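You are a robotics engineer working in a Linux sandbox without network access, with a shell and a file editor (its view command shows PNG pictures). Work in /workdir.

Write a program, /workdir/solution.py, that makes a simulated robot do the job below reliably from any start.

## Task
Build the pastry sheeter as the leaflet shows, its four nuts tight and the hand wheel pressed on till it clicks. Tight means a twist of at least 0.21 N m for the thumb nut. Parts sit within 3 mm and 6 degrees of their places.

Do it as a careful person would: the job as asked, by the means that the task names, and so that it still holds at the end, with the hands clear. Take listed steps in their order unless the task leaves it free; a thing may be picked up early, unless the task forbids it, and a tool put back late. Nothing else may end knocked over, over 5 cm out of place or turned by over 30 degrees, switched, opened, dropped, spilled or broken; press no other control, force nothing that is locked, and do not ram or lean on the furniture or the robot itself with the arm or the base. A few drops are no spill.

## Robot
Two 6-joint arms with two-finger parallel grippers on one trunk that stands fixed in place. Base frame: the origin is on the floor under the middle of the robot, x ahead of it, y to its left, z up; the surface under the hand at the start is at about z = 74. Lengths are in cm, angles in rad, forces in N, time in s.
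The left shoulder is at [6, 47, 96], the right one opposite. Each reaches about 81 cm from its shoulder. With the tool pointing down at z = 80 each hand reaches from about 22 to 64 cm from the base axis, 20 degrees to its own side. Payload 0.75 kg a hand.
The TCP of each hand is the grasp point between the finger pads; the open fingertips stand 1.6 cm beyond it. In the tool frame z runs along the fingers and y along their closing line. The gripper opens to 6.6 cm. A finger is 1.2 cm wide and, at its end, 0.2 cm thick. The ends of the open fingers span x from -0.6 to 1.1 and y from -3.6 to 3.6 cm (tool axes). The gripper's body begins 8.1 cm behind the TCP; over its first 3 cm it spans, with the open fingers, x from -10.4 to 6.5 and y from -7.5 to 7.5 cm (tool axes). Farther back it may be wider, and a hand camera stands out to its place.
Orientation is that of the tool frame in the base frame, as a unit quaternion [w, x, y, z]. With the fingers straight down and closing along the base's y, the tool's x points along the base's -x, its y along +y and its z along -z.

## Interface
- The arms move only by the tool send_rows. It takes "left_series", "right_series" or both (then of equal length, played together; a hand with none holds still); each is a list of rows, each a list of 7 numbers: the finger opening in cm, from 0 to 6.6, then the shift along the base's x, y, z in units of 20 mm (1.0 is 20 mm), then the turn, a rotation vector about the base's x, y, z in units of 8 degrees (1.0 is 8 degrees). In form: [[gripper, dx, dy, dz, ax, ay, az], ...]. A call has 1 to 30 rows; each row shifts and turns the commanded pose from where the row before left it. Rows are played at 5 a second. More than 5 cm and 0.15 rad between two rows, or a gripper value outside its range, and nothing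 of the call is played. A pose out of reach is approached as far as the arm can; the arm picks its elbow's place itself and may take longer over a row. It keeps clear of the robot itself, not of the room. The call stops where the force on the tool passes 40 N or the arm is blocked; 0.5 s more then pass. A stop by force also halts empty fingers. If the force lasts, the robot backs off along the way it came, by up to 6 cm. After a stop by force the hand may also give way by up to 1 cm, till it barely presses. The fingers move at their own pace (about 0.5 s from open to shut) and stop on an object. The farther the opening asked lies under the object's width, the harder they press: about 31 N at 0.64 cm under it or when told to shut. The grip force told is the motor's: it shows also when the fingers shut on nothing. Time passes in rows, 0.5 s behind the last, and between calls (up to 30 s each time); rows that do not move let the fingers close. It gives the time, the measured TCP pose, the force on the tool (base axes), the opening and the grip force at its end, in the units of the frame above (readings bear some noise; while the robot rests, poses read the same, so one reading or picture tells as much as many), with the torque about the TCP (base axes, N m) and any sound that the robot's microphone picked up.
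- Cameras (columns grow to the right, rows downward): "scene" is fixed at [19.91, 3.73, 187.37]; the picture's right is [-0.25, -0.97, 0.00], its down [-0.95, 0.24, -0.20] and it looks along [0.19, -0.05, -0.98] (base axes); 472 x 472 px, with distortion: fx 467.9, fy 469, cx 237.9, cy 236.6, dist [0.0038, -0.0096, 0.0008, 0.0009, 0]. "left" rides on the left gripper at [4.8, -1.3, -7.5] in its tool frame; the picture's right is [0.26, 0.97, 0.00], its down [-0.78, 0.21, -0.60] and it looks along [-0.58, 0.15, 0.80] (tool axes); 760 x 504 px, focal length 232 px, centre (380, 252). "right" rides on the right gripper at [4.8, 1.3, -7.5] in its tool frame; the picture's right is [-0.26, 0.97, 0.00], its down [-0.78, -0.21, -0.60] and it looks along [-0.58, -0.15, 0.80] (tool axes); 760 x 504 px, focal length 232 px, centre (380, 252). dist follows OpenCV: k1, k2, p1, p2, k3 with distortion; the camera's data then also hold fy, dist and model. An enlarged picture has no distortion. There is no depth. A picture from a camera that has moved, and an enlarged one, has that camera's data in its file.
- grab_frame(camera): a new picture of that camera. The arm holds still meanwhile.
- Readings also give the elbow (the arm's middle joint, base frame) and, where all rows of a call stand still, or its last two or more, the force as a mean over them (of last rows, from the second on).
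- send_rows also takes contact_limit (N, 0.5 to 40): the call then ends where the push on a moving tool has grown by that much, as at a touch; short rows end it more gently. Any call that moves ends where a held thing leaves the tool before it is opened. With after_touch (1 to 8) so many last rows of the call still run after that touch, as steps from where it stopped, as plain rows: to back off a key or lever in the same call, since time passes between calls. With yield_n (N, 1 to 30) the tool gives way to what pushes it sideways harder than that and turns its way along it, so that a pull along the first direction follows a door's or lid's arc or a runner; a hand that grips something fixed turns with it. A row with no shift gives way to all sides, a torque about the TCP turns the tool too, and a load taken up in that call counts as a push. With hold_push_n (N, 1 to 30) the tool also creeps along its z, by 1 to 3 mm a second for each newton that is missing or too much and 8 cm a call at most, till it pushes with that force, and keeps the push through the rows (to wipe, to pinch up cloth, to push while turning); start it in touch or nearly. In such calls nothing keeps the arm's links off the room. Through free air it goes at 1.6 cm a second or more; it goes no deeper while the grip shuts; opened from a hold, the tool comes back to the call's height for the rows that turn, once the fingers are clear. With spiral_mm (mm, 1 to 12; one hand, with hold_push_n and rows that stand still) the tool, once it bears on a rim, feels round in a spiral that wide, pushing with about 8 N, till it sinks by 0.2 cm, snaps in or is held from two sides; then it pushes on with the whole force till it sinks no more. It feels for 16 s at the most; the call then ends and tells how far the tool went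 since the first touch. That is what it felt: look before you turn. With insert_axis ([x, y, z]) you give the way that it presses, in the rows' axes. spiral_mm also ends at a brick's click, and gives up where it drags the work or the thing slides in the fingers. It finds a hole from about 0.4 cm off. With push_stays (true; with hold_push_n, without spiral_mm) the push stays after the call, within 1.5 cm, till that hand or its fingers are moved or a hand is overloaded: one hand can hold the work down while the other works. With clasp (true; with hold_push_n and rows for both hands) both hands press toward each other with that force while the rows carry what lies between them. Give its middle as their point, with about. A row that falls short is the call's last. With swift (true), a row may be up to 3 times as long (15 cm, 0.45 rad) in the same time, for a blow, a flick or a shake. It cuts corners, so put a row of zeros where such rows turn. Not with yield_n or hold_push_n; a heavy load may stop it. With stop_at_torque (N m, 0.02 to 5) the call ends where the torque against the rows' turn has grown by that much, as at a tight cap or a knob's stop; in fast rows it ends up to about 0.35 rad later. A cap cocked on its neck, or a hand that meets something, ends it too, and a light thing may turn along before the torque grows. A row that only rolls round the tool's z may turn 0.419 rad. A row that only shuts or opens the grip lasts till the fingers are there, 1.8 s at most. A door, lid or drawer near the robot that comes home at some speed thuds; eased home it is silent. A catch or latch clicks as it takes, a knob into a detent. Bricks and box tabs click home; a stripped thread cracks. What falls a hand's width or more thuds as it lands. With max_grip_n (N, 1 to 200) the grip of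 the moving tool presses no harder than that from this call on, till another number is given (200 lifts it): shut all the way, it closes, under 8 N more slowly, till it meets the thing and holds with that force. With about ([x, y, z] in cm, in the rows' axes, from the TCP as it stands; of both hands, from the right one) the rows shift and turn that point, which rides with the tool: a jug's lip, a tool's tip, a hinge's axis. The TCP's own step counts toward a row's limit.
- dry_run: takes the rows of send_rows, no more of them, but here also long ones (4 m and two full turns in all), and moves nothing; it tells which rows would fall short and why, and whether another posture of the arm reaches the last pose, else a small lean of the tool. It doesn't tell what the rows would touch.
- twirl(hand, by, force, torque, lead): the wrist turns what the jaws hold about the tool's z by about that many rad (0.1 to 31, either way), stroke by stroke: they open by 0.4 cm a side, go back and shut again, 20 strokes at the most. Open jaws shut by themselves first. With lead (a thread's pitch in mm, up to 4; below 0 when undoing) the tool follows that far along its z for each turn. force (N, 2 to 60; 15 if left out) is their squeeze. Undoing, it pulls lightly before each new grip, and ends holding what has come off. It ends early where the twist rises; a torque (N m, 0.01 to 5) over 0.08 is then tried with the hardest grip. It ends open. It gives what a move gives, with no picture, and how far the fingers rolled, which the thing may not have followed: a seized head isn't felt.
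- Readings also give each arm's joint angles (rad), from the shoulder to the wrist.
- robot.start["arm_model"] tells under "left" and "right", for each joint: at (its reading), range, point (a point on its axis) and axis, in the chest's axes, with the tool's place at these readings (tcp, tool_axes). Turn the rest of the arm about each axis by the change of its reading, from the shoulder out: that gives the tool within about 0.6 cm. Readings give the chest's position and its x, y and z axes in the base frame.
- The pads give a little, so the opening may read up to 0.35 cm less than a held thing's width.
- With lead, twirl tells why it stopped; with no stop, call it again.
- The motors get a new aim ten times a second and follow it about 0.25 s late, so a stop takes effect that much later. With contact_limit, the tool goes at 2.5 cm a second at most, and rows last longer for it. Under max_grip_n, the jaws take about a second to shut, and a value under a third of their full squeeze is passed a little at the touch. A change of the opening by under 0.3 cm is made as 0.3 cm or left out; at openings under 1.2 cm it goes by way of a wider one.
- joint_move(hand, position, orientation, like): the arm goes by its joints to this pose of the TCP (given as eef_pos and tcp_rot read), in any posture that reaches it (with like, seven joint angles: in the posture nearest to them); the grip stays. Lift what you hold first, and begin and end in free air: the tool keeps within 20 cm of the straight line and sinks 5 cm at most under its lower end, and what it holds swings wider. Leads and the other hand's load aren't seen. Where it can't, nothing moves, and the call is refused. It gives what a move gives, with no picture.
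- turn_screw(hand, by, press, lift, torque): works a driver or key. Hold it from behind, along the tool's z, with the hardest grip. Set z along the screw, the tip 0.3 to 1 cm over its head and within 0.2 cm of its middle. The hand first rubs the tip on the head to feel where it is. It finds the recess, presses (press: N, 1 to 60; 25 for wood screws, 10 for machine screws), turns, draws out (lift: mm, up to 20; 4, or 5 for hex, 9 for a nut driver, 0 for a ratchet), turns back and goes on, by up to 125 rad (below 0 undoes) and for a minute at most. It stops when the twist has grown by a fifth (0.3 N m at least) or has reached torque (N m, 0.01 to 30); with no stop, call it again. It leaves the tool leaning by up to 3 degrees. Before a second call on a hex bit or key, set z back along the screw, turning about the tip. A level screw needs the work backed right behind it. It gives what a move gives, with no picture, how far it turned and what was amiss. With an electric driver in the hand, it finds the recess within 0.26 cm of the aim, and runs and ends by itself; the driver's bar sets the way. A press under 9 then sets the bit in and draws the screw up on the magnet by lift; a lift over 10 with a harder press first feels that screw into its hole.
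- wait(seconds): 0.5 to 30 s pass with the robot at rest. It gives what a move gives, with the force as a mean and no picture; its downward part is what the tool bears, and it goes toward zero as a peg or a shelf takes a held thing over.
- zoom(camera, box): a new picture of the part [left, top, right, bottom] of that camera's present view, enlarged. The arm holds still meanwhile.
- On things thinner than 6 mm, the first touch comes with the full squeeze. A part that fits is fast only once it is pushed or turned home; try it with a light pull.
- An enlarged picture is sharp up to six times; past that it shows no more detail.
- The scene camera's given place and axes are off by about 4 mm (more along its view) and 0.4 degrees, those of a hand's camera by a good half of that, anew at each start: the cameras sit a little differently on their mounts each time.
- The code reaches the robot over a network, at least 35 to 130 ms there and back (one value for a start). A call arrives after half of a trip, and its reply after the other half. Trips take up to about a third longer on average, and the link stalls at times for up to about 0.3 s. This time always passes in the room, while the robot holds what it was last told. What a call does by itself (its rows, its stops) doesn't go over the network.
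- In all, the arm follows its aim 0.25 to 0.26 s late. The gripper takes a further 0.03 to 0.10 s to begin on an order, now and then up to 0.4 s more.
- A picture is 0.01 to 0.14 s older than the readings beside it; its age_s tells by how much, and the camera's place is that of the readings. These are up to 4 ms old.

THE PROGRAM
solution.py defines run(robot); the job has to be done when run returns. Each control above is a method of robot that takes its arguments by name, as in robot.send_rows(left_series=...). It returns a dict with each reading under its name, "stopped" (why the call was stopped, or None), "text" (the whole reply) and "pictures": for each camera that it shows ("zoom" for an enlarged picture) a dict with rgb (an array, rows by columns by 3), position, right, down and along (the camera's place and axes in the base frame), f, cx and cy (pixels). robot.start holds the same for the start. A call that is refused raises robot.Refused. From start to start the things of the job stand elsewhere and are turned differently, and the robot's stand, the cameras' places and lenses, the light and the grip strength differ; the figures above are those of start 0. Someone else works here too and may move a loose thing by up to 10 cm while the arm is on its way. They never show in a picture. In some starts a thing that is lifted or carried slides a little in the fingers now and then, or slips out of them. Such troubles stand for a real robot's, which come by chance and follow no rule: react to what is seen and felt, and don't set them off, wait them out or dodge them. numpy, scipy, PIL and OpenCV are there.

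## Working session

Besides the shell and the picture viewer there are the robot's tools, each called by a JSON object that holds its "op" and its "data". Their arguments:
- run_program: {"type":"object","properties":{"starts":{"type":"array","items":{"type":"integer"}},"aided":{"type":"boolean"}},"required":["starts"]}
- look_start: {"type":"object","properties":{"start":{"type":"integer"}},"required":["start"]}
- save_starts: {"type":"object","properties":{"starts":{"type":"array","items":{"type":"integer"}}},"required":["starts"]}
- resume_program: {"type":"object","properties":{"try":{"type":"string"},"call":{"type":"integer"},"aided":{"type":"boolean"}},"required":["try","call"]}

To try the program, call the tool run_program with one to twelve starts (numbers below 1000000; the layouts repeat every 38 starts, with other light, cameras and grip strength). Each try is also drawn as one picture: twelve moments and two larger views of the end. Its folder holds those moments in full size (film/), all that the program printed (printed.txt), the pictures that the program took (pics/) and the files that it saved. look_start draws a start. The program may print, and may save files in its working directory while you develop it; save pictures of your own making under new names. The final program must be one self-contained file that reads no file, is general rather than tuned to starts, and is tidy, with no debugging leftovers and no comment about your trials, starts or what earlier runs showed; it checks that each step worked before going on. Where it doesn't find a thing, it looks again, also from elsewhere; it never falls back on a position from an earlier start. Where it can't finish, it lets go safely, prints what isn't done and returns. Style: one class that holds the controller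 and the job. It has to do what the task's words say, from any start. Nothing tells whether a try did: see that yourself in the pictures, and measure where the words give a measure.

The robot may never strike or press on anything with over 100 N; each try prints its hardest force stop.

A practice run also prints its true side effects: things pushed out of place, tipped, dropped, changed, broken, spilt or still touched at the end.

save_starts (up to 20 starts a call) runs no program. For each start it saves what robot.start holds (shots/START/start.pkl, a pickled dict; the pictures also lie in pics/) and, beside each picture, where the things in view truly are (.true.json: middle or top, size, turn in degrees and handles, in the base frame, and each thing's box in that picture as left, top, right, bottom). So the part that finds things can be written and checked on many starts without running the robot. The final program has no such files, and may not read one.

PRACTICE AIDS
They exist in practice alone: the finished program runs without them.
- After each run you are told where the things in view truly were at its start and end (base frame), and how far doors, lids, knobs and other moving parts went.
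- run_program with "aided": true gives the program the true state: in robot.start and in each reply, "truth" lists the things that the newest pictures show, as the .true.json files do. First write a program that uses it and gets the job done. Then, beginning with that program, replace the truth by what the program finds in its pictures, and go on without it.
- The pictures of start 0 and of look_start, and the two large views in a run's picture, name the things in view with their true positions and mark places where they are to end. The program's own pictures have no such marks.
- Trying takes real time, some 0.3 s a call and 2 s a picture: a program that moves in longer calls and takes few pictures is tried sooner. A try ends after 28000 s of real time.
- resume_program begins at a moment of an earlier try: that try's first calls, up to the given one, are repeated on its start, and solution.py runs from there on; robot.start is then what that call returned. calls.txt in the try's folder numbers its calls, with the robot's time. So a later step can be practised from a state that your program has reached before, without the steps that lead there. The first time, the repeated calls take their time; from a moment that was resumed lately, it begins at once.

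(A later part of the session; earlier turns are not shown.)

```bash
cd /workdir; cat src/c_vision.py src/d_planning.py
```

```text
# ---------------------------------------------------------------- pictures

def camera_pose(picture):
    u, _, v = np.linalg.svd(np.c_[picture["right"], picture["down"], picture["along"]])
    return frame(u @ v, picture["position"])


def make_view(rgb, focal, centre, pose):
    """A picture ready for measuring; its blockers, in the camera's axes, hide whatever lies behind them."""
    image = cv2.GaussianBlur(rgb.astype(np.float32), (0, 0), 0.9)
    grain = length(image[::3, 2:] - image[::3, :-2], axis=2)
    return Record(rgb=rgb, image=image, focal=focal, centre=np.array(centre) - 0.5, pose=pose, blockers=sketch(),
                  size=np.array(rgb.shape[1::-1]), noise=max(0.25, np.median(grain[grain > 0])), fields={})


def pixels(view, points):
    """Where points, given in the camera's axes, appear."""
    return points[..., :2] / np.maximum(points[..., 2:], 0.1) * view.focal + view.centre


def sample(image, places):
    return cv2.remap(image, places.astype(np.float32), None, cv2.INTER_LINEAR, borderMode=cv2.BORDER_REPLICATE)


def hidden(points, shape):
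    """Which points lie behind the shape's solids; both are in the camera's axes."""
    rays = points / length(points, axis=1, keepdims=True)
    middles, radii = shape.bounds[:, :3], shape.bounds[:, 3]
    point, body = np.nonzero((middles ** 2).sum(1) - np.maximum(rays @ middles.T, 0) ** 2 < radii ** 2)
    planes = shape.planes[body]
    slope = np.einsum("ijk,ik->ij", planes[..., :3], points[point]) + 1e-9
    crossing = -(planes[..., 3] + 0.02) / slope
    enters, leaves = np.where(slope < 0, crossing, 0).max(1), np.where(slope > 0, crossing, 1).min(1)
    behind = np.zeros(len(points), bool)
    behind[point[np.maximum(enters, 0) < np.minimum(leaves, 1)]] = True
    return behind


def visible_edges(view, shape, pose):
    """The edge points of a shape that the view shows, with their pixels and their normals there."""
    local = moved(shape, inverse(view.pose) @ pose)
    sideways = np.cross(local.tangents, -local.points)
    distance = length(sideways, axis=1, keepdims=True) + 1e-9
    sideways /= distance
    radii = local.radii[:, None]
    sine = np.minimum(np.abs(radii) / distance, 1)
    points = (local.points + radii * sideways * np.sqrt(1 - sine ** 2)
              + np.abs(radii) * sine * np.cross(sideways, local.tangents))
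    places, depth = pixels(view, points), np.maximum(points[:, 2:], 0.1)
    along = local.tangents[:, :2] - points[:, :2] * local.tangents[:, 2:] / depth
    foreshortening = length(along, axis=1)
    shown = np.flatnonzero((depth[:, 0] > 2) & (foreshortening > 0.15) & (local.weights > 0)
                           & (places > 3).all(1) & (places < view.size - 4).all(1))
    for blockers in (local, view.blockers):
        shown = shown[~hidden(points[shown], blockers)]
    along = along[shown] / foreshortening[shown, None]
    return Record(points=points[shown], places=places[shown], along=along, normals=along[:, ::-1] * (-1, 1),
                  weights=local.weights[shown], span=0.12 * view.focal * foreshortening[shown] / depth[shown, 0])


def edge_peaks(view, edges, reach):
    """Offsets and strengths of the picture's edges across each edge point."""
    steps = np.arange(-reach - 2, reach + 3)
    width = np.linspace(-1, 1, 5)[:, None] * (edges.along * np.clip(edges.span, 0.7, 4)[:, None])[:, None]
    grid = (edges.places[:, None] + steps[:, None] * edges.normals[:, None])[:, :, None] + width[:, None]
    profile = sample(view.image, grid.reshape(len(grid), -1, 2)).reshape(len(grid), -1, 5, 3).mean(2)
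    slope = length(profile[:, 2:] - profile[:, :-2], axis=2)
    before, here, after = slope[:, :-2], slope[:, 1:-1], slope[:, 2:]
    peak = (here > before) & (here >= after)
    offsets = steps[2:-2] + np.where(peak, 0.5 * (before - after) / np.minimum(before - 2 * here + after, -1e-6), 0)
    strength = np.where(peak, np.maximum(here - 1.2 * view.noise, 0), 0)
    return offsets, strength / (strength + 4 * view.noise + 3)


def doubt(turns, shifts, axes=np.eye(4)):
    """Weight matrix of a pose known to so many degrees and cm about and along the given axes."""
    both = np.kron(np.eye(2), axes[:3, :3])
    return both @ np.diag(np.r_[np.radians(turns) * np.ones(3), shifts * np.ones(3)] ** -2.0) @ both.T


def nudged(pose, step):
    """The pose turned about its own origin and shifted, in the room's axes."""
    return frame(to_pose(step)[:3, :3] @ pose[:3, :3], pose[:3, 3] + step[3:])


def step_between(a, b):
    return np.r_[to_vector(b @ inverse(a))[:3], b[:3, 3] - a[:3, 3]]


def fit(view, shape, pose, prior, reaches=(10, 5, 3), expected=None):
    """Draw a shape onto the picture's edges.  The score is the share of its edges that were found."""
    expected = pose if expected is None else expected
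    for reach in reaches:
        edges = visible_edges(view, shape, pose)
        if len(edges.points) < 15:
            return Record(pose=expected, score=0.0, seen=0, weight=prior)
        offsets, strengths = edge_peaks(view, edges, reach)
        x, depth = edges.points, edges.points[:, 2:]
        pull = view.focal / depth * np.c_[edges.normals, -(edges.normals * x[:, :2]).sum(1, keepdims=True) / depth]
        pull = pull @ view.pose[:3, :3].T
        jacobian = np.c_[np.cross(carry(view.pose, x) - pose[:3, 3], pull), pull]
        back, step = step_between(pose, expected), np.zeros(6)
        for spread in np.geomspace(reach / 2, max(0.8, reach / 6), 6):
            belief = strengths * np.exp(-0.5 * ((offsets - (jacobian @ step)[:, None]) / spread) ** 2)
            total = belief.sum(1)
            weighted = jacobian.T * (0.25 * edges.weights * total / (total + 0.15) / spread ** 2)
            weight = weighted @ jacobian + prior
            step = np.linalg.solve(weight, weighted @ ((belief * offsets).sum(1) / (total + 1e-9)) + prior @ back)
        pose = nudged(pose, step)
    found = (strengths * np.exp(-0.5 * ((offsets - (jacobian @ step)[:, None]) / 1.2) ** 2)).max(1)
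    return Record(pose=pose, score=np.average(found, weights=edges.weights), seen=len(found), weight=weight)


def edge_directions(image, noise):
    """Strength (0 to 1) and direction of the edge at each pixel."""
    gx, gy = cv2.Sobel(image, -1, 1, 0, scale=0.25), cv2.Sobel(image, -1, 0, 1, scale=0.25)
    doubled = (gx * gx - gy * gy).sum(2), 2 * (gx * gy).sum(2)
    strength = np.maximum(np.sqrt(np.hypot(*doubled)) - noise, 0)
    return strength / (strength + 4 * noise + 6), 0.5 * np.arctan2(doubled[1], doubled[0])


def edge_field(view, slack):
    """For each of eight directions, how strong an edge lies within slack pixels."""
    if slack not in view.fields:
        image = cv2.GaussianBlur(view.image, (0, 0), 0.5 + slack / 5) * (1 + slack / 8)
        strength, angle = edge_directions(image, view.noise)
        disc = cv2.getStructuringElement(cv2.MORPH_ELLIPSE, (2 * slack + 1,) * 2)
        layers = (cv2.dilate(strength * np.cos(angle - k * np.pi / 8) ** 8, disc) for k in range(8))
        view.fields[slack] = np.stack([cv2.GaussianBlur(layer, (0, 0), 0.3 + slack / 2) for layer in layers])
    return view.fields[slack]


def locate(view, shape, poses, span, prior, plane=np.eye(3)[:2], tries=4):
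    """Fit a shape that lies near one of the poses, shifted by up to span within the plane."""
    scale = view.focal / length(view.pose[:3, 3] - poses[0][:3, 3])
    pitch = max(0.15, 3 / scale, span / 20)
    slack = int(np.clip(round(0.6 * pitch * scale), 1, 8))
    field, ticks = edge_field(view, slack), np.arange(-int(span / pitch), int(span / pitch) + 1) * pitch
    shifts = np.stack(np.meshgrid(ticks, ticks), -1).reshape(-1, 2) @ plane
    guesses = []
    for pose in poses:
        edges = visible_edges(view, shape, pose)
        if len(edges.points) < 15:
            continue
        some = np.linspace(0, len(edges.points) - 1, min(len(edges.points), 240)).astype(int)
        direction = np.rint(np.arctan2(*edges.normals[some].T[::-1]) / np.pi * 8).astype(int) % 8
        places = np.rint(pixels(view, edges.points[some] + (shifts @ view.pose[:3, :3])[:, None])).astype(int)
        places = np.clip(places, 0, view.size - 1)
        scores = field[direction, places[..., 1], places[..., 0]].mean(1).reshape(len(ticks), -1)
        tops = np.flatnonzero(scores >= cv2.dilate(scores, np.ones((3, 3))))
        guesses += [(scores.flat[k], shift(*shifts[k]) @ pose) for k in tops]
    guesses.sort(key=lambda guess: -guess[0])
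    reaches = (5 * slack + 6, 3 * slack + 4, 7, 4, 3)
    fits = [fit(view, shape, pose, prior, reaches) for _, pose in guesses[:tries]]
    return max(fits, key=lambda found: found.score, default=Record(pose=poses[0], score=0.0, seen=0, weight=prior))


# ---------------------------------------------------------------- finding parts on the table

CELL = 0.2
GROUND = np.stack(np.meshgrid(*(np.arange(*span, CELL) for span in WORK_AREA), indexing="ij"), -1)
ON_TABLE = doubt((0.6, 0.6, 20), (2, 2, 0.5))


def cell_of(points):
    cells = np.clip((points[..., :2] - GROUND[0, 0]) / CELL, 0, np.subtract(GROUND.shape[:2], 1))
    return tuple(np.moveaxis(cells.astype(int), -1, 0))


def from_above(view, height):
    """The work area as a map, taking all that is seen to lie at the given height."""
    places = pixels(view, carry(inverse(view.pose), np.dstack([GROUND, np.full(GROUND.shape[:2], height)])))
    return sample(view.image, places) * ((places > 0) & (places < view.size)).all(-1, keepdims=True)


def colours(image, table):
    """How much each pixel looks like each material, from 0 to 1, judged against the table's colour."""
    ratio = np.log((image + 4) / (table + 4))
    light, red, blue = ratio.mean(-1), ratio[..., 0] - ratio[..., 1], ratio[..., 2] - ratio[..., 1]
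    grey = np.interp(np.hypot(red, blue), (0.15, 0.3), (1, 0))
    return {"red": np.interp(red - np.maximum(-blue, 0), (0.1, 0.35), (0, 1)),
            "yellow": np.interp(-blue - np.maximum(red, 0), (0.1, 0.35), (0, 1)),
            "green": np.interp(-red, (0.08, 0.22), (0, 1)),
            "black": grey * np.interp(light, (-0.55, -0.2), (1, 0)),
            "white": grey * np.interp(light, (-0.8, -0.4, 0.15), (0, 0.5, 1)),
            "steel": grey * np.interp(light, (-1.4, -0.8), (0, 1)),
            "wood": np.interp(np.minimum(red, -blue), (0.04, 0.14), (0, 1)) * np.interp(red, (0.6, 0.8), (1, 0)),
            "table": grey * np.interp(light, (-0.65, -0.45, 0.3, 0.45), (0, 1, 1, 0))}


def outline(shape, pose, flatten, size):
    """A mask of what a shape covers; flatten takes points in the room to the mask's columns and rows."""
    mask = np.zeros(size, np.uint8)
    corners = np.rint(16 * flatten(carry(pose, shape.corners))).astype(np.int32)
    for polygon in corners.reshape(len(shape.planes), -1, 2):
        cv2.fillConvexPoly(mask, cv2.convexHull(polygon), 255, cv2.LINE_AA, 4)
    return mask.astype(np.float32) / 255


def footprint(shape, pose, eye=(0, 0, 1e6)):
    """The map cells that a shape covers, seen from straight above or from a given place."""
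    def flatten(points):
        ground = eye + (points - eye) * (TABLE - eye[2]) / (points[:, 2:] - eye[2])
        return (ground[:, :2] - GROUND[0, 0])[:, ::-1] / CELL
    return outline(shape, pose, flatten, GROUND.shape[:2]) > 0.5


def silhouette_kernels(shape, pose, ray, level, half):
    """Weights for both edge layers, its own colour and the colour round it, of a shape seen along a ray."""
    mask = outline(shape, pose, lambda p: (p - (p[:, 2:] - level) * ray / ray[2])[:, 1::-1] / CELL + half,
                   (2 * half + 1,) * 2)
    soft = cv2.GaussianBlur(mask, (0, 0), 1.2)
    gx, gy = cv2.Sobel(soft, -1, 1, 0), cv2.Sobel(soft, -1, 0, 1)
    slope = np.hypot(gx, gy) + 1e-6
    rim = cv2.dilate(mask, np.ones((7, 7))) - mask
    return ((gx * gx - gy * gy) / slope / slope.sum(), 2 * gx * gy / slope / slope.sum(),
            0.5 * mask / mask.sum() - 0.15 * rim / rim.sum(), 0.4 * rim / rim.sum())


def on_stand(part, pose):
    return part.stand is not None and abs(pose[2, 3] - TABLE - part.stances[0][2, 3]) < 0.5


def likely_places(view, part, rest, table, free):
    """Poses at which a part's silhouette and colour match the map, the best first."""
    body = sketch(planes=part.shape.planes[:1], corners=part.shape.corners[:16])
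    corners = carry(rest, body.corners)
    level, extent = corners[:, 2].mean(), length(corners[:, :2], axis=1).max()
    image = from_above(view, level)
    strength, angle = edge_directions(image, 1.5 * view.noise)
    looks = colours(image, table)
    layers = np.float32([strength * np.cos(2 * angle), strength * np.sin(2 * angle), looks[part.colour],
                         looks["wood" if on_stand(part, rest) else "table"]])
    half = int((extent + np.ptp(corners[:, 2])) / CELL) + 5
    layers = np.pad(layers, ((0, 0), (half, half), (half, half)))
    yaws = [0.0] if (part is NUT or part is WHEEL) and rest[2, 2] > 0.9 else np.arange(0, np.pi, 0.6 / extent)
    best, heading = np.zeros(free.shape), np.zeros(free.shape)
    rows, columns = 155, 150
    for i, j in product(range(0, free.shape[0], rows), range(0, free.shape[1], columns)):
        patch = np.s_[i:i + rows, j:j + columns]
        around = layers[:, i:i + rows + 2 * half, j:j + columns + 2 * half]
        if not (around[2, half:-half, half:-half] * free[patch] > 0.5).any():
            continue
        ray = np.r_[GROUND[patch].mean((0, 1)), level] - view.pose[:3, 3]
        for yaw in yaws:
            kernels = silhouette_kernels(body, spin(2, yaw) @ rest, ray, level, half)
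            score = sum(cv2.matchTemplate(layer, kernel, cv2.TM_CCORR) for layer, kernel in zip(around, kernels))
            heading[patch][score > best[patch]] = yaw
            best[patch] = np.maximum(best[patch], score)
    best *= free
    tops = np.argwhere((best >= cv2.dilate(best, np.ones((11, 11)))) & (best > 0.45))
    return [shift(*GROUND[i, j], 0) @ spin(2, heading[i, j]) @ rest
            for i, j in sorted(tops, key=lambda cell: -best[tuple(cell)])]


def colour_match(view, part, pose, table, ground):
    """How well a part shows its own colour, and one of the ground's colours round it."""
    corners = part.shape.corners[:16]
    middle = corners.mean(0)
    spokes = np.r_[corners, (corners + np.roll(corners, 1, 0)) / 2, (corners + np.roll(corners, 8, 0)) / 2] - middle
    inner = (middle + spokes * np.linspace(0.3, 0.8, 4)[:, None, None]).reshape(-1, 3)
    outer = middle + spokes + 1.2 * spokes / length(spokes, axis=1, keepdims=True)
    shares = []
    for points, names in ((inner, [part.colour]), (outer, ground)):
        points = carry(inverse(view.pose) @ pose, points)
        shown = ~hidden(points, view.blockers)
        looks = colours(sample(view.image, pixels(view, points)[None]), table[cell_of(pose[:3, 3])])
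        shares.append(np.max([looks[name][0] for name in names], 0)[shown].sum() / max(shown.sum(), 1))
    return np.interp(shares[0], (0.1, 0.7), (0.3, 1)) * np.interp(shares[1], (0.1, 0.55), (0.5, 1))


def poses_round(pose, degrees):
    """The pose turned about the upright through its own origin."""
    return shift(*pose[:3, 3]) @ turn(2, list(degrees)) @ frame(pose[:3, :3])


def recognise(view, part, pose, table, span=0.8, headings=(0,)):
    """Fit a part that rests near a pose; the score counts both its edges and its colour."""
    found = locate(view, part.shape, poses_round(pose, headings), span, ON_TABLE, tries=3)
    ground = ["table"] if not on_stand(part, pose) else ["table", "wood"] if part is BED else ["wood"]
    found.score *= colour_match(view, part, found.pose, table, ground)
    return found


def make_out(view, part, pose, span):
    """Fit a part that lies near a pose in any of its stances, or leans on something there."""
    middle = carry(pose, part.shape.corners[:16]).mean(0)
    place = upright(frame(pose[:3, :3], middle), TABLE)
    headings = range(0, 360, 12) if part is WHEEL or part is NUT else (0, -8, 8)
    fits = [locate(view, part.shape, poses_round(place, headings) @ stance, span, doubt((1, 1, 10), (2, 2, 0.2)))
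            for stance in part.stances]
    best = max(fits, key=lambda found: found.score)
    leans = [turn(0, roll) @ turn(1, pitch) for roll, pitch in product((0, -20, 20, -40, 40), (0, -12, 12))]
    for stance in part.stances if best.score < 0.6 else []:
        found = locate(view, part.shape, lifted(place, 0.5) @ leans @ stance, span, doubt(12, 1.0), tries=6)
        found.score -= 0.08
        best = max(best, found, key=lambda found: found.score)
    return best


def find(view, part, rest, count, table, free):
    """Fits of a kind of part on the map's free cells, the best first and none overlapping another."""
    fits = [recognise(view, part, pose, table, 1.2, part.headings)
            for pose in likely_places(view, part, rest, table, free)[:2 * count + 6]]
    free, chosen = free.copy(), []
    for found in sorted(fits, key=lambda found: -found.score):
        mask = footprint(part.shape, found.pose)
        if found.score > 0.25 and mask.any() and free[mask].mean() > 0.8:
            free[mask] = False
            chosen.append(found)
    return chosen[:count]


def stub_evidence(view, pose):
    """How much the picture looks like an axle where a roller's long stub would be."""
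    grid = np.array(list(product(np.linspace(10.5, 12.4, 12), np.linspace(-1.1, 1.1, 15), (0,))))
    strip = sample(view.image, pixels(view, carry(inverse(view.pose) @ pose, grid)).reshape(12, 15, 2))
    return length(np.diff(np.median(np.log(strip + 10), 0), axis=0), axis=1).sum()


def counter_top(view):
    """Maps of the table's colour and of the cells that show bare table."""
    image = from_above(view, TABLE)
    middle = (np.abs(GROUND - (45, -8)) < (15, 42)).all(-1) & image.any(-1)
    typical = np.median(image[middle], 0) if middle.any() else np.full(3, 128.0)
    smooth = (colours(image, typical)["steel"] > 0.5) & (edge_directions(image, 1.5 * view.noise)[0] < 0.45)
    _, labels = cv2.connectedComponents(cv2.erode(smooth.astype(np.uint8), np.ones((3, 3))), connectivity=4)
    sizes = np.bincount(labels[middle], minlength=labels.max() + 1)
    sizes[0] = 0
    bare = sizes[labels] > 0.15 * sizes.max()
    known = np.float32(np.dstack([image, np.ones(bare.shape)]) * bare[..., None])
    spread = cv2.GaussianBlur(known, (0, 0), 10) + 0.05 * cv2.GaussianBlur(known, (0, 0), 40) + 1e-4 * np.r_[typical, 1]
    return np.float32(spread[..., :3] / spread[..., 3:]), bare


# ---------------------------------------------------------------- choosing grasps

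HOPELESS, RELAY = 50.0, 5.0
TAKING, LEAVING, NUT_OPENING = (1.2,), (0.0, 0.6), 4.2
TIGHT, LEAST_TIGHT = 0.30, 0.23  # N m over the twist that the wrist shows when a nut runs free
BULK = np.array([(x, side * y, z) for side in (1, -1) for x, y, z in (
    (-2.8, 7.6, -7.4), (2.5, 7.6, -7.4), (6.4, 2.4, -6.9), (-10.5, 2.3, -9.4), (-11.4, 2.3, -12.3), (0, 3.5, -23.0))])


def strain(hand, tools):
    """What it costs an arm to hold its tool at the poses: stretch, joint limits, lean, and the things round it."""
    joints, stretch = joints_for(hand.side, tools)
    joints = joints - hand.offsets
    room = np.minimum(joints - JOINT_LIMITS[0], JOINT_LIMITS[1] - joints).min(-1)
    bulk = carry(tools, BULK)
    x, _, z = np.moveaxis(bulk, -1, 0)
    beyond = (x - 0.25 * (z - TABLE)).max(-1) - np.maximum(61, tools[..., 0, 3] + 3)
    lean = np.degrees(np.arccos(np.clip(-tools[..., 2, 2], -1, 1)))
    return (np.interp(stretch, (52, 56, 58.3, FULL_STRETCH, 59.4), (0, 0.5, 3, 10, 100))
            + np.interp(room, (-0.02, 0, 0.2), (100, 3, 0)) + np.interp(beyond, (0, 3, 5), (0, 10, 100))
            + np.interp(z.min(-1) - TABLE, (0.5, 1, 2.5, 6), (100, 8, 2, 0)) + (lean / 35) ** 2
            + np.interp(off_the_robot(bulk).min(-1), (-0.1, 0, 1.5), (100, 2, 0)))


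def vantages(hand, target):
    """Tool poses above everything from which a hand's camera sees a point, and the camera's distances from it."""
    towards = np.degrees(np.arctan2(*(target - SHOULDER[hand.side])[1::-1]))
    spots = np.array([shift(*target[:2], z) @ turn(2, towards + side) @ shift(-back, 0, 0) @ turn(2, -side)
                      for z, side, back in product((94, 99), (-50, 0, 50), (0, 7, 14, 21))])
    leans = turn(0, [-25, 0, 25])[:, None, None] @ turn(1, [0, -15, -30])[:, None] @ turn(2, np.arange(0, 360, 30))
    tools = (spots[:, None] @ leans.reshape(-1, 4, 4) @ FINGERS_DOWN).reshape(-1, 4, 4)
    ray = carry(inverse(tools @ hand.mount), target[None])[:, 0]
    good = ((strain(hand, tools) < 3) & (joints_for(hand.side, tools)[1] < 57) & (np.abs(ray[:, 0]) < 0.6 * ray[:, 2])
            & (np.abs(ray[:, 1] + 0.2 * ray[:, 2]) < 0.3 * ray[:, 2]) & (carry(tools, BULK)[..., 2].min(1) > 94))
    return tools[good], length(ray[good], axis=1)


def crowding(gaps):
    return np.interp(gaps, (0.03, 0.15, 0.5, 1.0), (100, 3, 0.5, 0))


def spread_for(grasp, slack):
    return round(min(grasp.width + slack, WIDEST), 1)


def site(poses, world, slacks, entry=3.0, fall=0.0, way=UP):
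    """Where a part is taken or left: its equally good poses, and the slacks that the fingers will have."""
    return Record(poses=poses, world=world, slacks=slacks, entry=entry, fall=fall, way=way, known={})


def site_strain(hand, grasp, place):
    tools = place.poses @ grasp.pose
    return np.maximum(strain(hand, tools), strain(hand, lifted(tools, place.entry + 1, place.way)))


def approach(hand, grasp, place):
    """The best way for a hand with a grasp to work at a site: the part's pose, and how early to let go."""
    key = hand.side, grasp.pose.tobytes()
    if key not in place.known:
        best, costs = Record(cost=HOPELESS, pose=None, fall=0.0), site_strain(hand, grasp, place)
        falls = np.linspace(0, place.fall, int(place.fall / 0.3) + 1)
        for k in np.argsort(costs)[:8]:
            if costs[k] >= best.cost:
                break
            tools = lifted(place.poses[k] @ grasp.pose, np.r_[falls, place.fall + 1.5, place.fall + 3.5], place.way)
            gaps = np.min([clearance(gripper(spread_for(grasp, slack)), tools, place.world, 1.3)
                           for slack in place.slacks], 0) - np.r_[0 * falls, 0.15, 0.3]
            totals = costs[k] + crowding(np.minimum.accumulate(gaps[::-1])[::-1][:-2]) + 1.5 * falls
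            if totals.min() < best.cost:
                best = Record(cost=totals.min(), pose=place.poses[k], fall=falls[totals.argmin()])
        place.known[key] = best
    return place.known[key]


def rough_pick(part, hand, grasp, place):
    return part.doubt + grasp.cost + (site_strain(hand, grasp, place).min() if place else 0.0)


def exact_pick(part, hand, grasp, place):
    way = approach(hand, grasp, place) if place else Record(cost=0.0, pose=part.pose)
    return Record(cost=part.doubt + grasp.cost + way.cost, part=part, hand=hand, grasp=grasp, pose=way.pose,
                  meeting=None)


def cheapest(options, rough, exact, patience=np.inf):
    """The option with the lowest exact cost, which is never under its rough one; None if all are hopeless."""
    best, lowest = None, HOPELESS
    for k in np.argsort(rough):
        if rough[k] >= lowest or patience <= 0:
            break
        outcome = exact(*options[k])
        if outcome.cost < lowest:
            best, lowest = outcome, outcome.cost
        patience -= outcome.cost < HOPELESS
    return best


def meeting_in_air(part, giver, give, taker, take, world):
    """A pose in which one hand can hold a part out for the other."""
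    aloft = shift(0, 0, 200)
    holding = moved(gripper(spread_for(give, 1.2)), aloft @ give.pose)
    tools = [aloft @ part.alike @ take.pose @ shift(0, 0, -back) for back in (0, 2.5, 5)]
    tools += [lifted(tools[0], back, give.pose[:3, 2]) for back in (2.5, 5)]
    gaps = np.min([clearance(gripper(spread_for(take, 1.2)), poses, holding, 2.0) for poses in tools], 0)
    if gaps.max() < 1.0:
        return None
    turns, gaps = part.alike[gaps >= 1.0], gaps[gaps >= 1.0]
    takes = turns @ take.pose
    tilts = np.array([pointing_down(give.pose[:3, 2] + tool[:3, 2]) for tool in takes])
    spots = np.array([shift(x, y, z) @ turn(2, yaw) for x, y, z, yaw in
                      product((30, 38), (-10, 0, 10), (86, 96), range(0, 360, 20))])
    poses = spots[:, None] @ tilts
    costs = (strain(giver, poses @ give.pose) + strain(taker, poses @ takes) + 3 * (2.0 - gaps)
             + (poses[..., 2, 3] - 86) / 10)

    def exact(k, j):
        gap = min(clearance(shape, np.array([poses[k, j] @ local]), world)[0] for shape, local in (
            (part.shape, np.eye(4)), (gripper(WIDEST), give.pose), (gripper(WIDEST), takes[j])))
        return Record(cost=costs[k, j] + np.interp(gap, (1, 3), (100, 0)), pose=poses[k, j], taker=taker, take=take,
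                      turn=turns[j])

    return cheapest(list(enumerate(costs.argmin(1))), costs.min(1), exact)


def meeting_on_table(part, giver, give, taker, take, world, poses):
    """A free spot at which one hand can set a part down for the other, or for itself."""
    alike = part.alike[part.alike[:, 2, 2] > 0.99][::2 if len(part.alike) > 4 else 1]
    poses = poses[(strain(giver, poses @ give.pose) < 12) & (length(poses[:, :3, 3] - SHOULDER[taker.side], axis=1) < 72)]
    costs = strain(giver, poses @ give.pose) + strain(taker, poses[:, None] @ alike @ take.pose).min(1)

    def exact(pose):
        way = approach(giver, give, site(pose[None], world, LEAVING, fall=0.9 * (part is BED)))
        cost = way.cost + (approach(taker, take, site(pose @ alike, world, TAKING)).cost if way.pose is not None else 0)
        return Record(cost=cost, pose=pose, fall=way.fall, taker=None)

    some = np.argsort(costs)[:150]
    return cheapest(poses[some, None], costs[some], exact, 6)


def best_stroke(hand, nut, world):
    """The arc over which a hand can best turn a nut clockwise, leaning towards its shoulder if it has to.

    The more it leans, the more samples of the twist it takes to tell when the nut is tight.
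    """
    best, angles = Record(worth=0.0), np.arange(0, -4 * np.pi, -0.1)
    for lean in (0, -10, 10, -20, 20, -30, 30):
        grasp = turn(1, lean) @ FINGERS_DOWN @ shift(0, 0, -1.1)
        grasp = lifted(grasp, 0.35 - carry(grasp, gripper(2.7).corners)[:, 2].min())
        tools = nut @ spin(2, angles) @ grasp
        costs = strain(hand, tools)
        good = (costs < 3.5) & (clearance(gripper(NUT_OPENING), tools, world, 1.0) > 0.15)
        for run in np.split(np.arange(len(angles)), np.flatnonzero(~good)):
            run = run[good[run]]
            worth = len(run) / (3 + costs[run].mean()) if len(run) > 4 else 0.0
            if worth > best.worth:
                best = Record(worth=worth, hand=hand, grasp=spin(2, angles[run[0]]) @ grasp, arc=0.1 * (len(run) - 1),
                              samples=1 + abs(lean) // 6)
    return best
```

```bash
cd /workdir; cat src/e_motion.py src/f_looking.py
```

```text
class Sheeter:
    """The controller of both arms and the job that they do."""

    def __init__(self, robot):
        self.robot, self.reading = robot, robot.start
        self.hands = [self.new_hand(side) for side in SHOULDER]
        self.base, self.parts, self.stands, self.bare = None, [], [], None
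        self.scene_error, self.misses, self.fallen = np.eye(4), [], set()
        self.lenses = {camera: Record(focal=picture["f"], centre=np.array([picture["cx"], picture["cy"]]),
                                      size=np.array(picture["rgb"].shape[1::-1]))
                       for camera, picture in robot.start["pictures"].items()}

    def new_hand(self, side):
        hand = Record(side=side, offsets=np.zeros(6), skew=np.eye(4), aim=None, opening=WIDEST,
                      way_out=UP, part=None, grasp=None, sightings=[])
        hand.mount = inverse(tool_at(side, self.joints(hand))) @ camera_pose(self.reading["pictures"][side])
        return hand

    # ------------------------------------------------------------ moving

    def joints(self, hand):
        """The joint angles, made finer by the other readings."""
        side, reading = hand.side, self.reading
        rough = np.delete(reading[side + "_joint angles"], 2) * JOINT_SIGNS[side]
        trials = rough + 1e-5 * np.eye(7, 6, -1)
        elbow, _, tool = arm_frames(side, trials)
        rotation = Rotation.from_quat(np.roll(reading[side + "_tcp_rot"], -1)).as_matrix()
        misfit = np.c_[(tool[:, :3, 3] - reading[side + "_eef_pos"]) / 0.012,
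                       (elbow[:, :3, 3] - reading[side + "_elbow"]) / 0.015,
                       (tool[:, :3, :3] - rotation).reshape(7, 9) / 0.0012, (trials - rough) / 0.0008]
        return rough - np.linalg.lstsq((misfit[1:] - misfit[0]).T / 1e-5, misfit[0], rcond=None)[0]

    def tool(self, hand):
        """Where the tool truly is."""
        return tool_at(hand.side, self.joints(hand) + hand.offsets)

    def posture(self, hand, tool, limit=FULL_STRETCH + 0.4):
        return joints_for(hand.side, tool, limit)[0] - hand.offsets

    def width(self, hand):
        return self.reading[hand.side + "_grip_width"]

    def send(self, hand, aims, **options):
        """Command the joint angles, one row each.  A stop raises RuntimeError."""
        for first in range(0, len(aims), 30):
            batch = np.array([hand.aim, *aims[first:first + 30]])
            tools = tool_at(hand.side, batch)
            steps = [step_between(a, b) for a, b in zip(tools, tools[1:])]
            rows = [np.r_[hand.opening, step[3:] / 2, np.degrees(step[:3]) / 8].tolist() for step in steps]
            self.reading = self.robot.send_rows(**{hand.side + "_series": rows}, **options)
            hand.aim = batch[-1]
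            short = re.search(r"short by ([\d.]+) cm and ([\d.]+) rad", self.reading["text"])
            if self.reading["stopped"] or short and float(short[1]) + 8 * float(short[2]) > 0.5:
                hand.aim = self.joints(hand)
                raise RuntimeError(self.reading["stopped"] or f"the {hand.side} arm fell short")

    def seek(self, hand, way, force=6):
        """Press against the way out and feel round in a spiral until the held part sinks."""
        self.reading = self.robot.send_rows(**{hand.side + "_series": [[hand.opening, 0, 0, 0, 0, 0, 0]] * 2},
                                            hold_push_n=force, spiral_mm=4, insert_axis=(-way).tolist())
        hand.aim = self.joints(hand)

    def set_jaws(self, hand, opening, force=200):
        if opening != hand.opening:
            hand.opening = float(min(opening, WIDEST))
            self.send(hand, [hand.aim] * 2, max_grip_n=force)

    def follow(self, hand, postures, pace=4.0, learn=False, **options):
        """Go through the postures at pace cm a row, leading each joint's command by its friction."""
        here, aims = self.joints(hand), [hand.aim]
        for goal in postures:
            sense = np.sign(goal - here) * (np.abs(goal - here) * JOINT_LEVERS > 0.025)
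            here = np.where(sense, goal, here)
            middle, half = joint_play(hand.side, here, hand.part.kind.mass if hand.part else 0.0)
            fine = np.linspace(aims[-1], here + middle + sense * half, 41)
            tools = tool_at(hand.side, fine)
            change = np.abs(fine[1] - fine[0])
            effort = np.maximum.reduce([
                length(np.diff(tools[:, :3, 3], axis=0), axis=1) / pace,
                length(np.diff(tools[:, :3, :3], axis=0), axis=(1, 2)) / np.sqrt(2) / min(0.14, pace / 8),
                change[1:3].max() / np.interp(fine[1:, 2], (0.6, 1.0, 1.4), (0.02, 0.05, 0.15)),
                np.full(40, change.max() / 0.2 + 1e-9)])
            spent = np.r_[0, np.cumsum(effort)]
            shares = np.interp(np.linspace(0, spent[-1], int(spent[-1]) + 2)[1:], spent, np.linspace(0, 1, 41))
            aims += list(fine[0] + np.outer(shares, fine[-1] - fine[0]))
        self.send(hand, aims[1:] + [aims[-1]], **options)
        if learn:
            hand.aim = hand.aim - 0.6 * np.clip(here - self.joints(hand), -0.5 / JOINT_LEVERS, 0.5 / JOINT_LEVERS)

    def slide(self, hand, goal, pace=1.0, learn=False, **options):
        """Move the tool in a straight line."""
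        start = self.tool(hand)
        step = step_between(start, goal)
        count = int(max(length(step[3:]) / pace, length(step[:3]) / 0.1)) + 1
        tools = np.array([nudged(start, step * k / count) for k in range(1, count + 1)])
        self.follow(hand, self.posture(hand, tools), pace * 2.5, learn, **options)

    def settle(self, hand, goal, tolerance=0.08, way=UP):
        """Slide to a pose in free air and correct until the readings agree, across the way above all."""
        for _ in range(5):
            error = step_between(self.tool(hand), goal)
            if max(length(np.cross(error[3:], way)), length(error[3:]) / 2.5, 8 * length(error[:3])) < tolerance:
                break
            self.slide(hand, goal, 0.8, learn=True)

    def standing(self, stands=True):
        """Shapes and poses of all that is known to stand on the table."""
        things = [(part.kind.shape, part.pose) for part in self.parts if not self.holder(part)]
        return things + self.stands * stands + ([] if self.base is None else [(BASE.shape, self.base)])

    def world(self, hand=None):
        """All that stands in the way; for a given hand, the other hand does too."""
        others = [(self.hand_shape(other), self.tool(other)) for other in self.hands if hand and other is not hand]
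        return join(sketch(), *(moved(*thing) for thing in self.standing() + others))

    def holder(self, part):
        return next((hand for hand in self.hands if hand.part is part), None)

    def hand_shape(self, hand):
        shape = gripper(round(max(hand.opening, self.width(hand)), 1))
        return join(shape, moved(hand.part.kind.shape, inverse(hand.grasp.pose))) if hand.part else shape

    def travel(self, hand, goal, margin=2.0):
        """Go to a tool pose by the lowest way that keeps clear of everything: straight up, across, and down."""
        start, shape, world = self.tool(hand), self.hand_shape(hand), self.world(hand)
        ends = clearance(shape, np.array([start, goal]), world, margin)

        def gap(postures):
            tools = tool_at(hand.side, postures + hand.offsets)
            return min(clearance(shape, tools[k:k + 6], world, margin).min() for k in range(0, len(tools), 6))

        def climb(tool, level):
            rise = max(level - tool[2, 3], 0)
            limit = max(58.0, joints_for(hand.side, tool)[1])
            return self.posture(hand, lifted(tool, np.linspace(0, rise, int(np.ceil(rise / 3)) + 1)), limit)

        best = Record(spare=-np.inf)
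        for level in (0, 84, 88, 92, 96, 100, 105, 112):
            up, down = climb(start, level), climb(goal, level)
            across = np.linspace(up[-1], down[-1], int((np.abs(up[-1] - down[-1]) * JOINT_LEVERS).sum() / 2.5) + 2)
            spare = min(gap(across) - 0.9 * margin, gap(up) - 0.7 * ends[0] + 0.3, gap(down) - 0.7 * ends[1] + 0.3)
            if spare > best.spare + 0.05:
                best = Record(spare=spare, legs=(up[1:], across[-1:], down[-2::-1]))
            if spare >= 0:
                break
        if best.spare < 0.2 - 0.9 * margin:
            raise RuntimeError(f"the {hand.side} arm has no clear way")
        for leg in best.legs:
            if len(leg):
                self.follow(hand, leg, 3.5 if hand.part else 4.5)

    def parking(self, hand):
        inward = -np.sign(SHOULDER[hand.side][1])
        return shift(*SHOULDER[hand.side]) @ turn(2, 80 * inward) @ shift(24, 0, 5) @ FINGERS_DOWN

    def park(self, hand):
        """Fold the arm over the robot's own platform, out of the way and out of the picture."""
        if apart(self.tool(hand), self.parking(hand))[0] > 6:
            self.travel(hand, self.parking(hand), 3.0)

    def take_command(self, hand, lowest):
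        """Send a hand in free air to a pose near its own, so that its commanded pose is known."""
        tool = self.tool(hand)
        hand.aim = self.posture(hand, lifted(tool, max(lowest - tool[2, 3], 0.5)), 57.0)
        tool = tool_at(hand.side, hand.aim)
        quaternion = np.roll(Rotation.from_matrix(tool[:3, :3]).as_quat(), 1)
        self.reading = self.robot.joint_move(hand=hand.side, position=tool[:3, 3].tolist(),
                                             orientation=quaternion.tolist())

    def wake(self):
        for hand in self.hands:
            self.take_command(hand, 103.0)
        for hand in self.hands:
            self.park(hand)

    # ------------------------------------------------------------ looking

    def zoom(self, camera, centre, half):
        """An enlarged picture round a pixel; half is half its height, and it is kept inside the picture."""
        size = self.lenses[camera].size
        half = size / size[1] * min(half, size[1] / 2)
        centre = np.clip(centre, half, size - half)
        box_corners = np.rint(np.r_[centre - half, centre + half]).astype(int).tolist()
        return self.robot.zoom(camera=camera, box=box_corners)["pictures"]["zoom"]

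    def scene_view(self):
        """The work area as one picture, put together from enlarged pieces."""
        whole = self.robot.grab_frame(camera="scene")["pictures"]["scene"]
        lens, pose = self.lenses["scene"], camera_pose(whole)
        grid = np.array(list(product(*(np.linspace(*span, 30) for span in WORK_AREA), (TABLE,))))
        places = pixels(lens, carry(inverse(pose), grid))
        places = places[((places > 0) & (places < lens.size)).all(1)]
        coarse = cv2.resize(whole["rgb"], None, fx=3, fy=3).astype(np.float32)
        canvas = coarse.copy()
        third = lens.size[1] / 3
        for cell in np.unique(places // third, axis=0):
            piece = self.zoom("scene", (cell + 0.5) * third, third / 2 + 4)
            scale = 3 * lens.focal / piece["f"]
            offset = 3 * lens.centre - 0.5 - scale * (np.array([piece["cx"], piece["cy"]]) - 0.5)
            warp = np.c_[scale * np.eye(2), offset], canvas.shape[1::-1]
            fine = cv2.warpAffine(piece["rgb"].astype(np.float32), *warp)
            covered = cv2.warpAffine(np.ones(piece["rgb"].shape[:2], np.float32), *warp) > 0.999
            canvas[covered] = fine[covered] * np.median((coarse[covered] + 1) / (fine[covered] + 1), 0)
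        view = make_view(canvas, 3 * lens.focal, 3 * lens.centre, self.scene_error @ pose)
        view.hand = None
        return view

    def hand_view(self, hand, points=None, margin=1.5):
        """A picture from a hand's camera, enlarged to the points if any are given."""
        lens = self.lenses[hand.side]
        centre, half = lens.centre, lens.size[1]
        if points is not None:
            local = carry(inverse(self.tool(hand) @ hand.mount @ hand.skew), points)
            pad = margin * lens.focal / np.maximum(local[:, 2:], 3)
            low, high = (np.clip(pixels(lens, local) + sign * pad, 0, lens.size) for sign in (-1, 1))
            centre = (low.min(0) + high.max(0)) / 2
            half = max(90, *((high.max(0) - low.min(0)) / 2 * lens.size[1] / lens.size))
        picture = self.zoom(hand.side, centre, half)
        joints = joints_for(hand.side, camera_pose(picture) @ inverse(hand.mount), 60.5)[0]
        tool = tool_at(hand.side, joints + hand.offsets)
        view = make_view(picture["rgb"], picture["f"], (picture["cx"], picture["cy"]),
                         tool @ hand.mount @ hand.skew)
        view.hand, view.joints, view.tool = hand, joints, tool
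        return view

    def aimed_at(self, view, part=None):
        """The view with everything but the given part, or the base, standing in the way."""
        things = [(other.kind.shape, other.pose) for other in self.parts if other is not part and not self.holder(other)]
        if part is not None and self.base is not None:
            things.append((BASE.shape, self.base))
        for hand in self.hands:
            fingers = gripper(round(self.width(hand), 1))
            if hand is view.hand:
                fingers = sketch(planes=fingers.planes[-4:] - (0, 0, 0, 0.15), bounds=fingers.bounds[-4:])
            things.append((fingers, self.tool(hand)))
            if hand.part and hand.part is not part:
                things.append((hand.part.kind.shape, self.tool(hand) @ inverse(hand.grasp.pose)))
        view.blockers = join(*(moved(shape, inverse(view.pose) @ pose) for shape, pose in things))
        return view

    def close_view(self, hand, part, margin=1.5):
        return self.aimed_at(self.hand_view(hand, carry(part.pose, part.kind.shape.corners), margin), part)

    def spot(self, view):
        """Add the parts that the view shows and that are not known yet."""
        table, _ = counter_top(view)
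        for sought in KINDS[1:]:
            alike = (LONG_ROLLER, SHORT_ROLLER) if sought is SHORT_ROLLER else (sought,)
            wanted = [k for k in alike for _ in range(k.count - sum(part.kind is k for part in self.parts))]
            if not wanted or sought is LONG_ROLLER:
                continue
            free = ~np.any([footprint(shape, pose) for shape, pose in self.standing(stands=False)], 0)
            self.aimed_at(view, sought)
            fallen = any(k.name in self.fallen for k in wanted)
            fits = [(found, stance) for stance in sought.stances[:None if fallen else 1]
                    for found in find(view, sought, shift(0, 0, TABLE) @ stance, len(wanted) + 2, table, free)
                    if sum(length(found.pose[:2, 3] - place) < 2 for name, place in self.misses
                           if name in [k.name for k in alike]) < 2]
            places = []
            for found, stance in sorted(fits, key=lambda both: -both[0].score):
                pose = upright(found.pose @ inverse(stance), TABLE) @ stance
                if len(places) < len(wanted) and all(length(pose[:2, 3] - other[:2, 3]) > 2 for other, _ in places):
                    places.append((pose, found.score))
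            if wanted[0] is LONG_ROLLER:
                places = [(max(pose @ turn(2, [0, 180]), key=lambda end: stub_evidence(view, end)), score)
                          for pose, score in places]
                places.sort(key=lambda place: -stub_evidence(view, place[0]))
            self.parts += [Record(kind=k, pose=pose, seat=None, unsure=fallen, doubt=20 * max(0.0, 0.5 - score))
                           for k, (pose, score) in zip(wanted, places)]

    def overview(self):
        for hand in self.hands:
            self.park(hand)
        return self.scene_view()

    def find_base(self):
        view = self.overview()
        table, bare = counter_top(view)
        bases = find(view, BASE, shift(0, 0, TABLE), 1, table, np.ones(bare.shape, bool))
        if not bases:
            raise RuntimeError("the base is not to be seen")
        self.base = upright(bases[0].pose, TABLE)

    def survey(self):
        """Look over the whole table, forget the parts that are gone from their places, and find the missing ones."""
        view = self.overview()
        table, _ = counter_top(view)
        self.watch_base(view)
        for part in [part for part in self.loose() if part.pose[2, 3] < TABLE + 4.6]:
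            found = recognise(self.aimed_at(view, part), part.kind, part.pose, table)
            view.blockers = sketch()
            if found.score < 0.25 and found.seen > 0.6 * len(visible_edges(view, part.kind.shape, part.pose).points):
                self.forget(part)
        self.spot(view)
        self.map_table(view)

    def sweep(self, sought):
        """Look for a kind of part with the hands' cameras, first round the machine."""
        targets = [np.array([x, y, TABLE]) for x, y in product((28, 42, 56), range(-52, 45, 16))]
        for target in sorted(targets, key=lambda target: length(target - self.base[:3, 3])):
            hand = min(self.hands, key=lambda hand: length(target - SHOULDER[hand.side]))
            if self.look_from_above(hand, target):
                self.spot(self.hand_view(hand, target + rectangle((-12, 12), (-12, 12), 0)))
            if any(part.kind is sought for part in self.loose()):
                return

    def look_from_above(self, hand, target):
        """Bring a hand's camera close over a point; False if the arm cannot."""
        tools, distances = vantages(hand, target)
        if len(tools):
            self.make_room(hand)
            self.travel(hand, tools[np.argmin(distances + strain(hand, tools))], 4.0)
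        return len(tools) > 0

    def machine(self):
        """The base with all that is mounted on it, in the base's frame."""
        return join(BASE.shape, *(moved(part.kind.shape, part.seat.pose) for part in self.parts if part.seat))

    def move_base(self, pose):
        self.base = upright(pose, TABLE)
        for part in self.parts:
            part.pose = self.base @ part.seat.pose if part.seat else part.pose

    def watch_base(self, view):
        """Follow the base if the overview shows it somewhere else."""
        view.blockers = sketch()
        near = locate(view, self.machine(), self.base[None], 1.0, ON_TABLE)
        far = locate(view, self.machine(), poses_round(self.base, range(-30, 31, 6)), 11.0, ON_TABLE)
        found = far if far.score > near.score + 0.05 else near
        if apart(found.pose, self.base)[0] > 1.5:
            self.move_base(found.pose)
            self.measure_base()

    def measure_base(self):
        """Measure the machine's place from close by."""
        hand = min(self.hands, key=lambda hand: length(self.base[:3, 3] - SHOULDER[hand.side]) + 30 * bool(hand.part))
        if self.look_from_above(hand, self.base[:3, 3] + 4 * UP):
            view = self.aimed_at(self.hand_view(hand, carry(self.base, BASE.shape.corners), 3.0))
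            found = locate(view, BASE.shape, poses_round(self.base, (0, -3, 3)), 2.0, doubt((0.3, 0.3, 3), (1, 1, 0.1)))
            if found.score > 0.3:
                self.move_base(found.pose)
            self.park(hand)

    def loose(self):
        return [part for part in self.parts if not (part.seat or self.holder(part))]

    def forget(self, part):
        self.parts = [other for other in self.parts if other is not part]

    def map_table(self, view):
        """Note the stands, and where the table is bare or only hidden by a known part."""
        known = [pose[:2, 3] for _, pose in self.stands]
        self.stands += [(part.kind.stand, part.pose) for part in self.parts if on_stand(part.kind, part.pose)
                        and all(length(part.pose[:2, 3] - place) > 3 for place in known)]
        covered = np.any([footprint(*thing, view.pose[:3, 3]) for thing in self.standing()], 0)
        bare = counter_top(view)[1] | cv2.dilate(covered.astype(np.uint8), np.ones((13, 13)))
        self.bare = cv2.morphologyEx(bare, cv2.MORPH_CLOSE, np.ones((7, 7))) > 0

    # ------------------------------------------------------------ calibrating

    def lookouts(self, hand, target):
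        """The vantages of a point from which a hand learns the most about its arm."""
        tools, distance = vantages(hand, target)
        joints = joints_for(hand.side, tools)[0]
        errors = 1e-3 * np.diag(ARM_ERRORS)
        cameras = tool_at(hand.side, joints[:, None] + errors[:, :6]) @ hand.mount @ [to_pose(e[6:]) for e in errors]
        motions = shift(*-target) @ cameras @ inverse(tools @ hand.mount)[:, None] @ shift(*target)
        effects = 1e3 * np.c_[20 * motions[..., (2, 0, 1), (1, 2, 0)], motions[..., :3, 3]]
        effects = np.concatenate([effects, np.tile(np.eye(6)[2:5], (len(tools), 1, 1))], 1)
        gains = effects @ effects.transpose(0, 2, 1) / (0.03 * (distance / 25) ** 2)[:, None, None] ** 2
        chosen = []
        for _ in range(5):
            chosen.append(np.argmax(np.linalg.slogdet(np.eye(15) + gains[chosen].sum(0) + gains)[1]))
        return tools[sorted(chosen, key=lambda k: joints[k, 5])]

    def sight_base(self, hand, span, prior):
        """Fit the base in a hand's picture; what the picture says of the camera's place comes with it."""
        view = self.aimed_at(self.hand_view(hand, carry(self.base, BASE.shape.corners), span + 1))
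        found = locate(view, BASE.shape, poses_round(self.base, (0, -4, 4) if span > 2 else (0,)), span, prior)
        found.view, found.seen_as = view, inverse(view.pose) @ found.pose
        return found

    def adjust(self):
        """Find the joint offsets, the cameras' skew and the base's place that explain all sightings best."""
        floor = inverse(doubt(0.06, 0.03))
        sightings = [(k, hand, found, np.linalg.cholesky(inverse(inverse(found.weight) + floor)).T)
                     for k, hand in enumerate(self.hands) for found in hand.sightings]

        def unpack(x):
            return x[:24].reshape(2, 12) * ARM_ERRORS, nudged(self.base, np.r_[0, 0, x[24] / 10, x[25:], 0])

        def misfit(x):
            arms, base = unpack(x)
            errors = [root @ step_between(base, tool_at(hand.side, found.view.joints + arms[k, :6]) @ hand.mount
                                          @ to_pose(arms[k, 6:]) @ found.seen_as) for k, hand, found, root in sightings]
            return np.r_[np.ravel(errors), x[:24], x[24:] / 3]

        solution = least_squares(misfit, np.zeros(27), loss="soft_l1", f_scale=2.0)
        arms, self.base = unpack(solution.x)
        for hand, arm in zip(self.hands, arms):
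            hand.offsets, hand.skew = arm[:6], to_pose(arm[6:])
        return np.sqrt((solution.fun[:-27].reshape(-1, 6) ** 2).mean(1))

    def calibrate(self):
        """Let each arm look at the base from several postures, and learn where its tool truly is."""
        first_guess = self.base
        for hand in self.hands:
            hand.sightings = []
        for hand in sorted(self.hands, key=lambda hand: length(self.base[:3, 3] - SHOULDER[hand.side])):
            for tool in self.lookouts(hand, self.base[:3, 3] + 4 * UP):
                self.travel(hand, tool, 4.0)
                found = self.sight_base(hand, 5.0 if len(hand.sightings) < 2 else 2.0, doubt(5, 3))
                if found.score > 0.3:
                    hand.sightings.append(found)
                    misfits = self.adjust()
            self.park(hand)
            if len(hand.sightings) < 3 or np.median(misfits) > 3:
                raise RuntimeError("the sightings of the base do not agree")
        self.scene_error = shift(*(self.base - first_guess)[:3, 3]) @ self.scene_error
        self.base = max(self.base @ turn(2, [0, 180]), key=self.base_evidence)
        for hand in self.hands:
            hand.sightings = []

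    def base_evidence(self, base):
        fits = (fit(found.view, BASE.shape, found.pose @ inverse(self.base) @ base, doubt(0.3, 0.1), (3,))
                for hand in self.hands for found in hand.sightings)
        return sum(found.score for found in fits)
```

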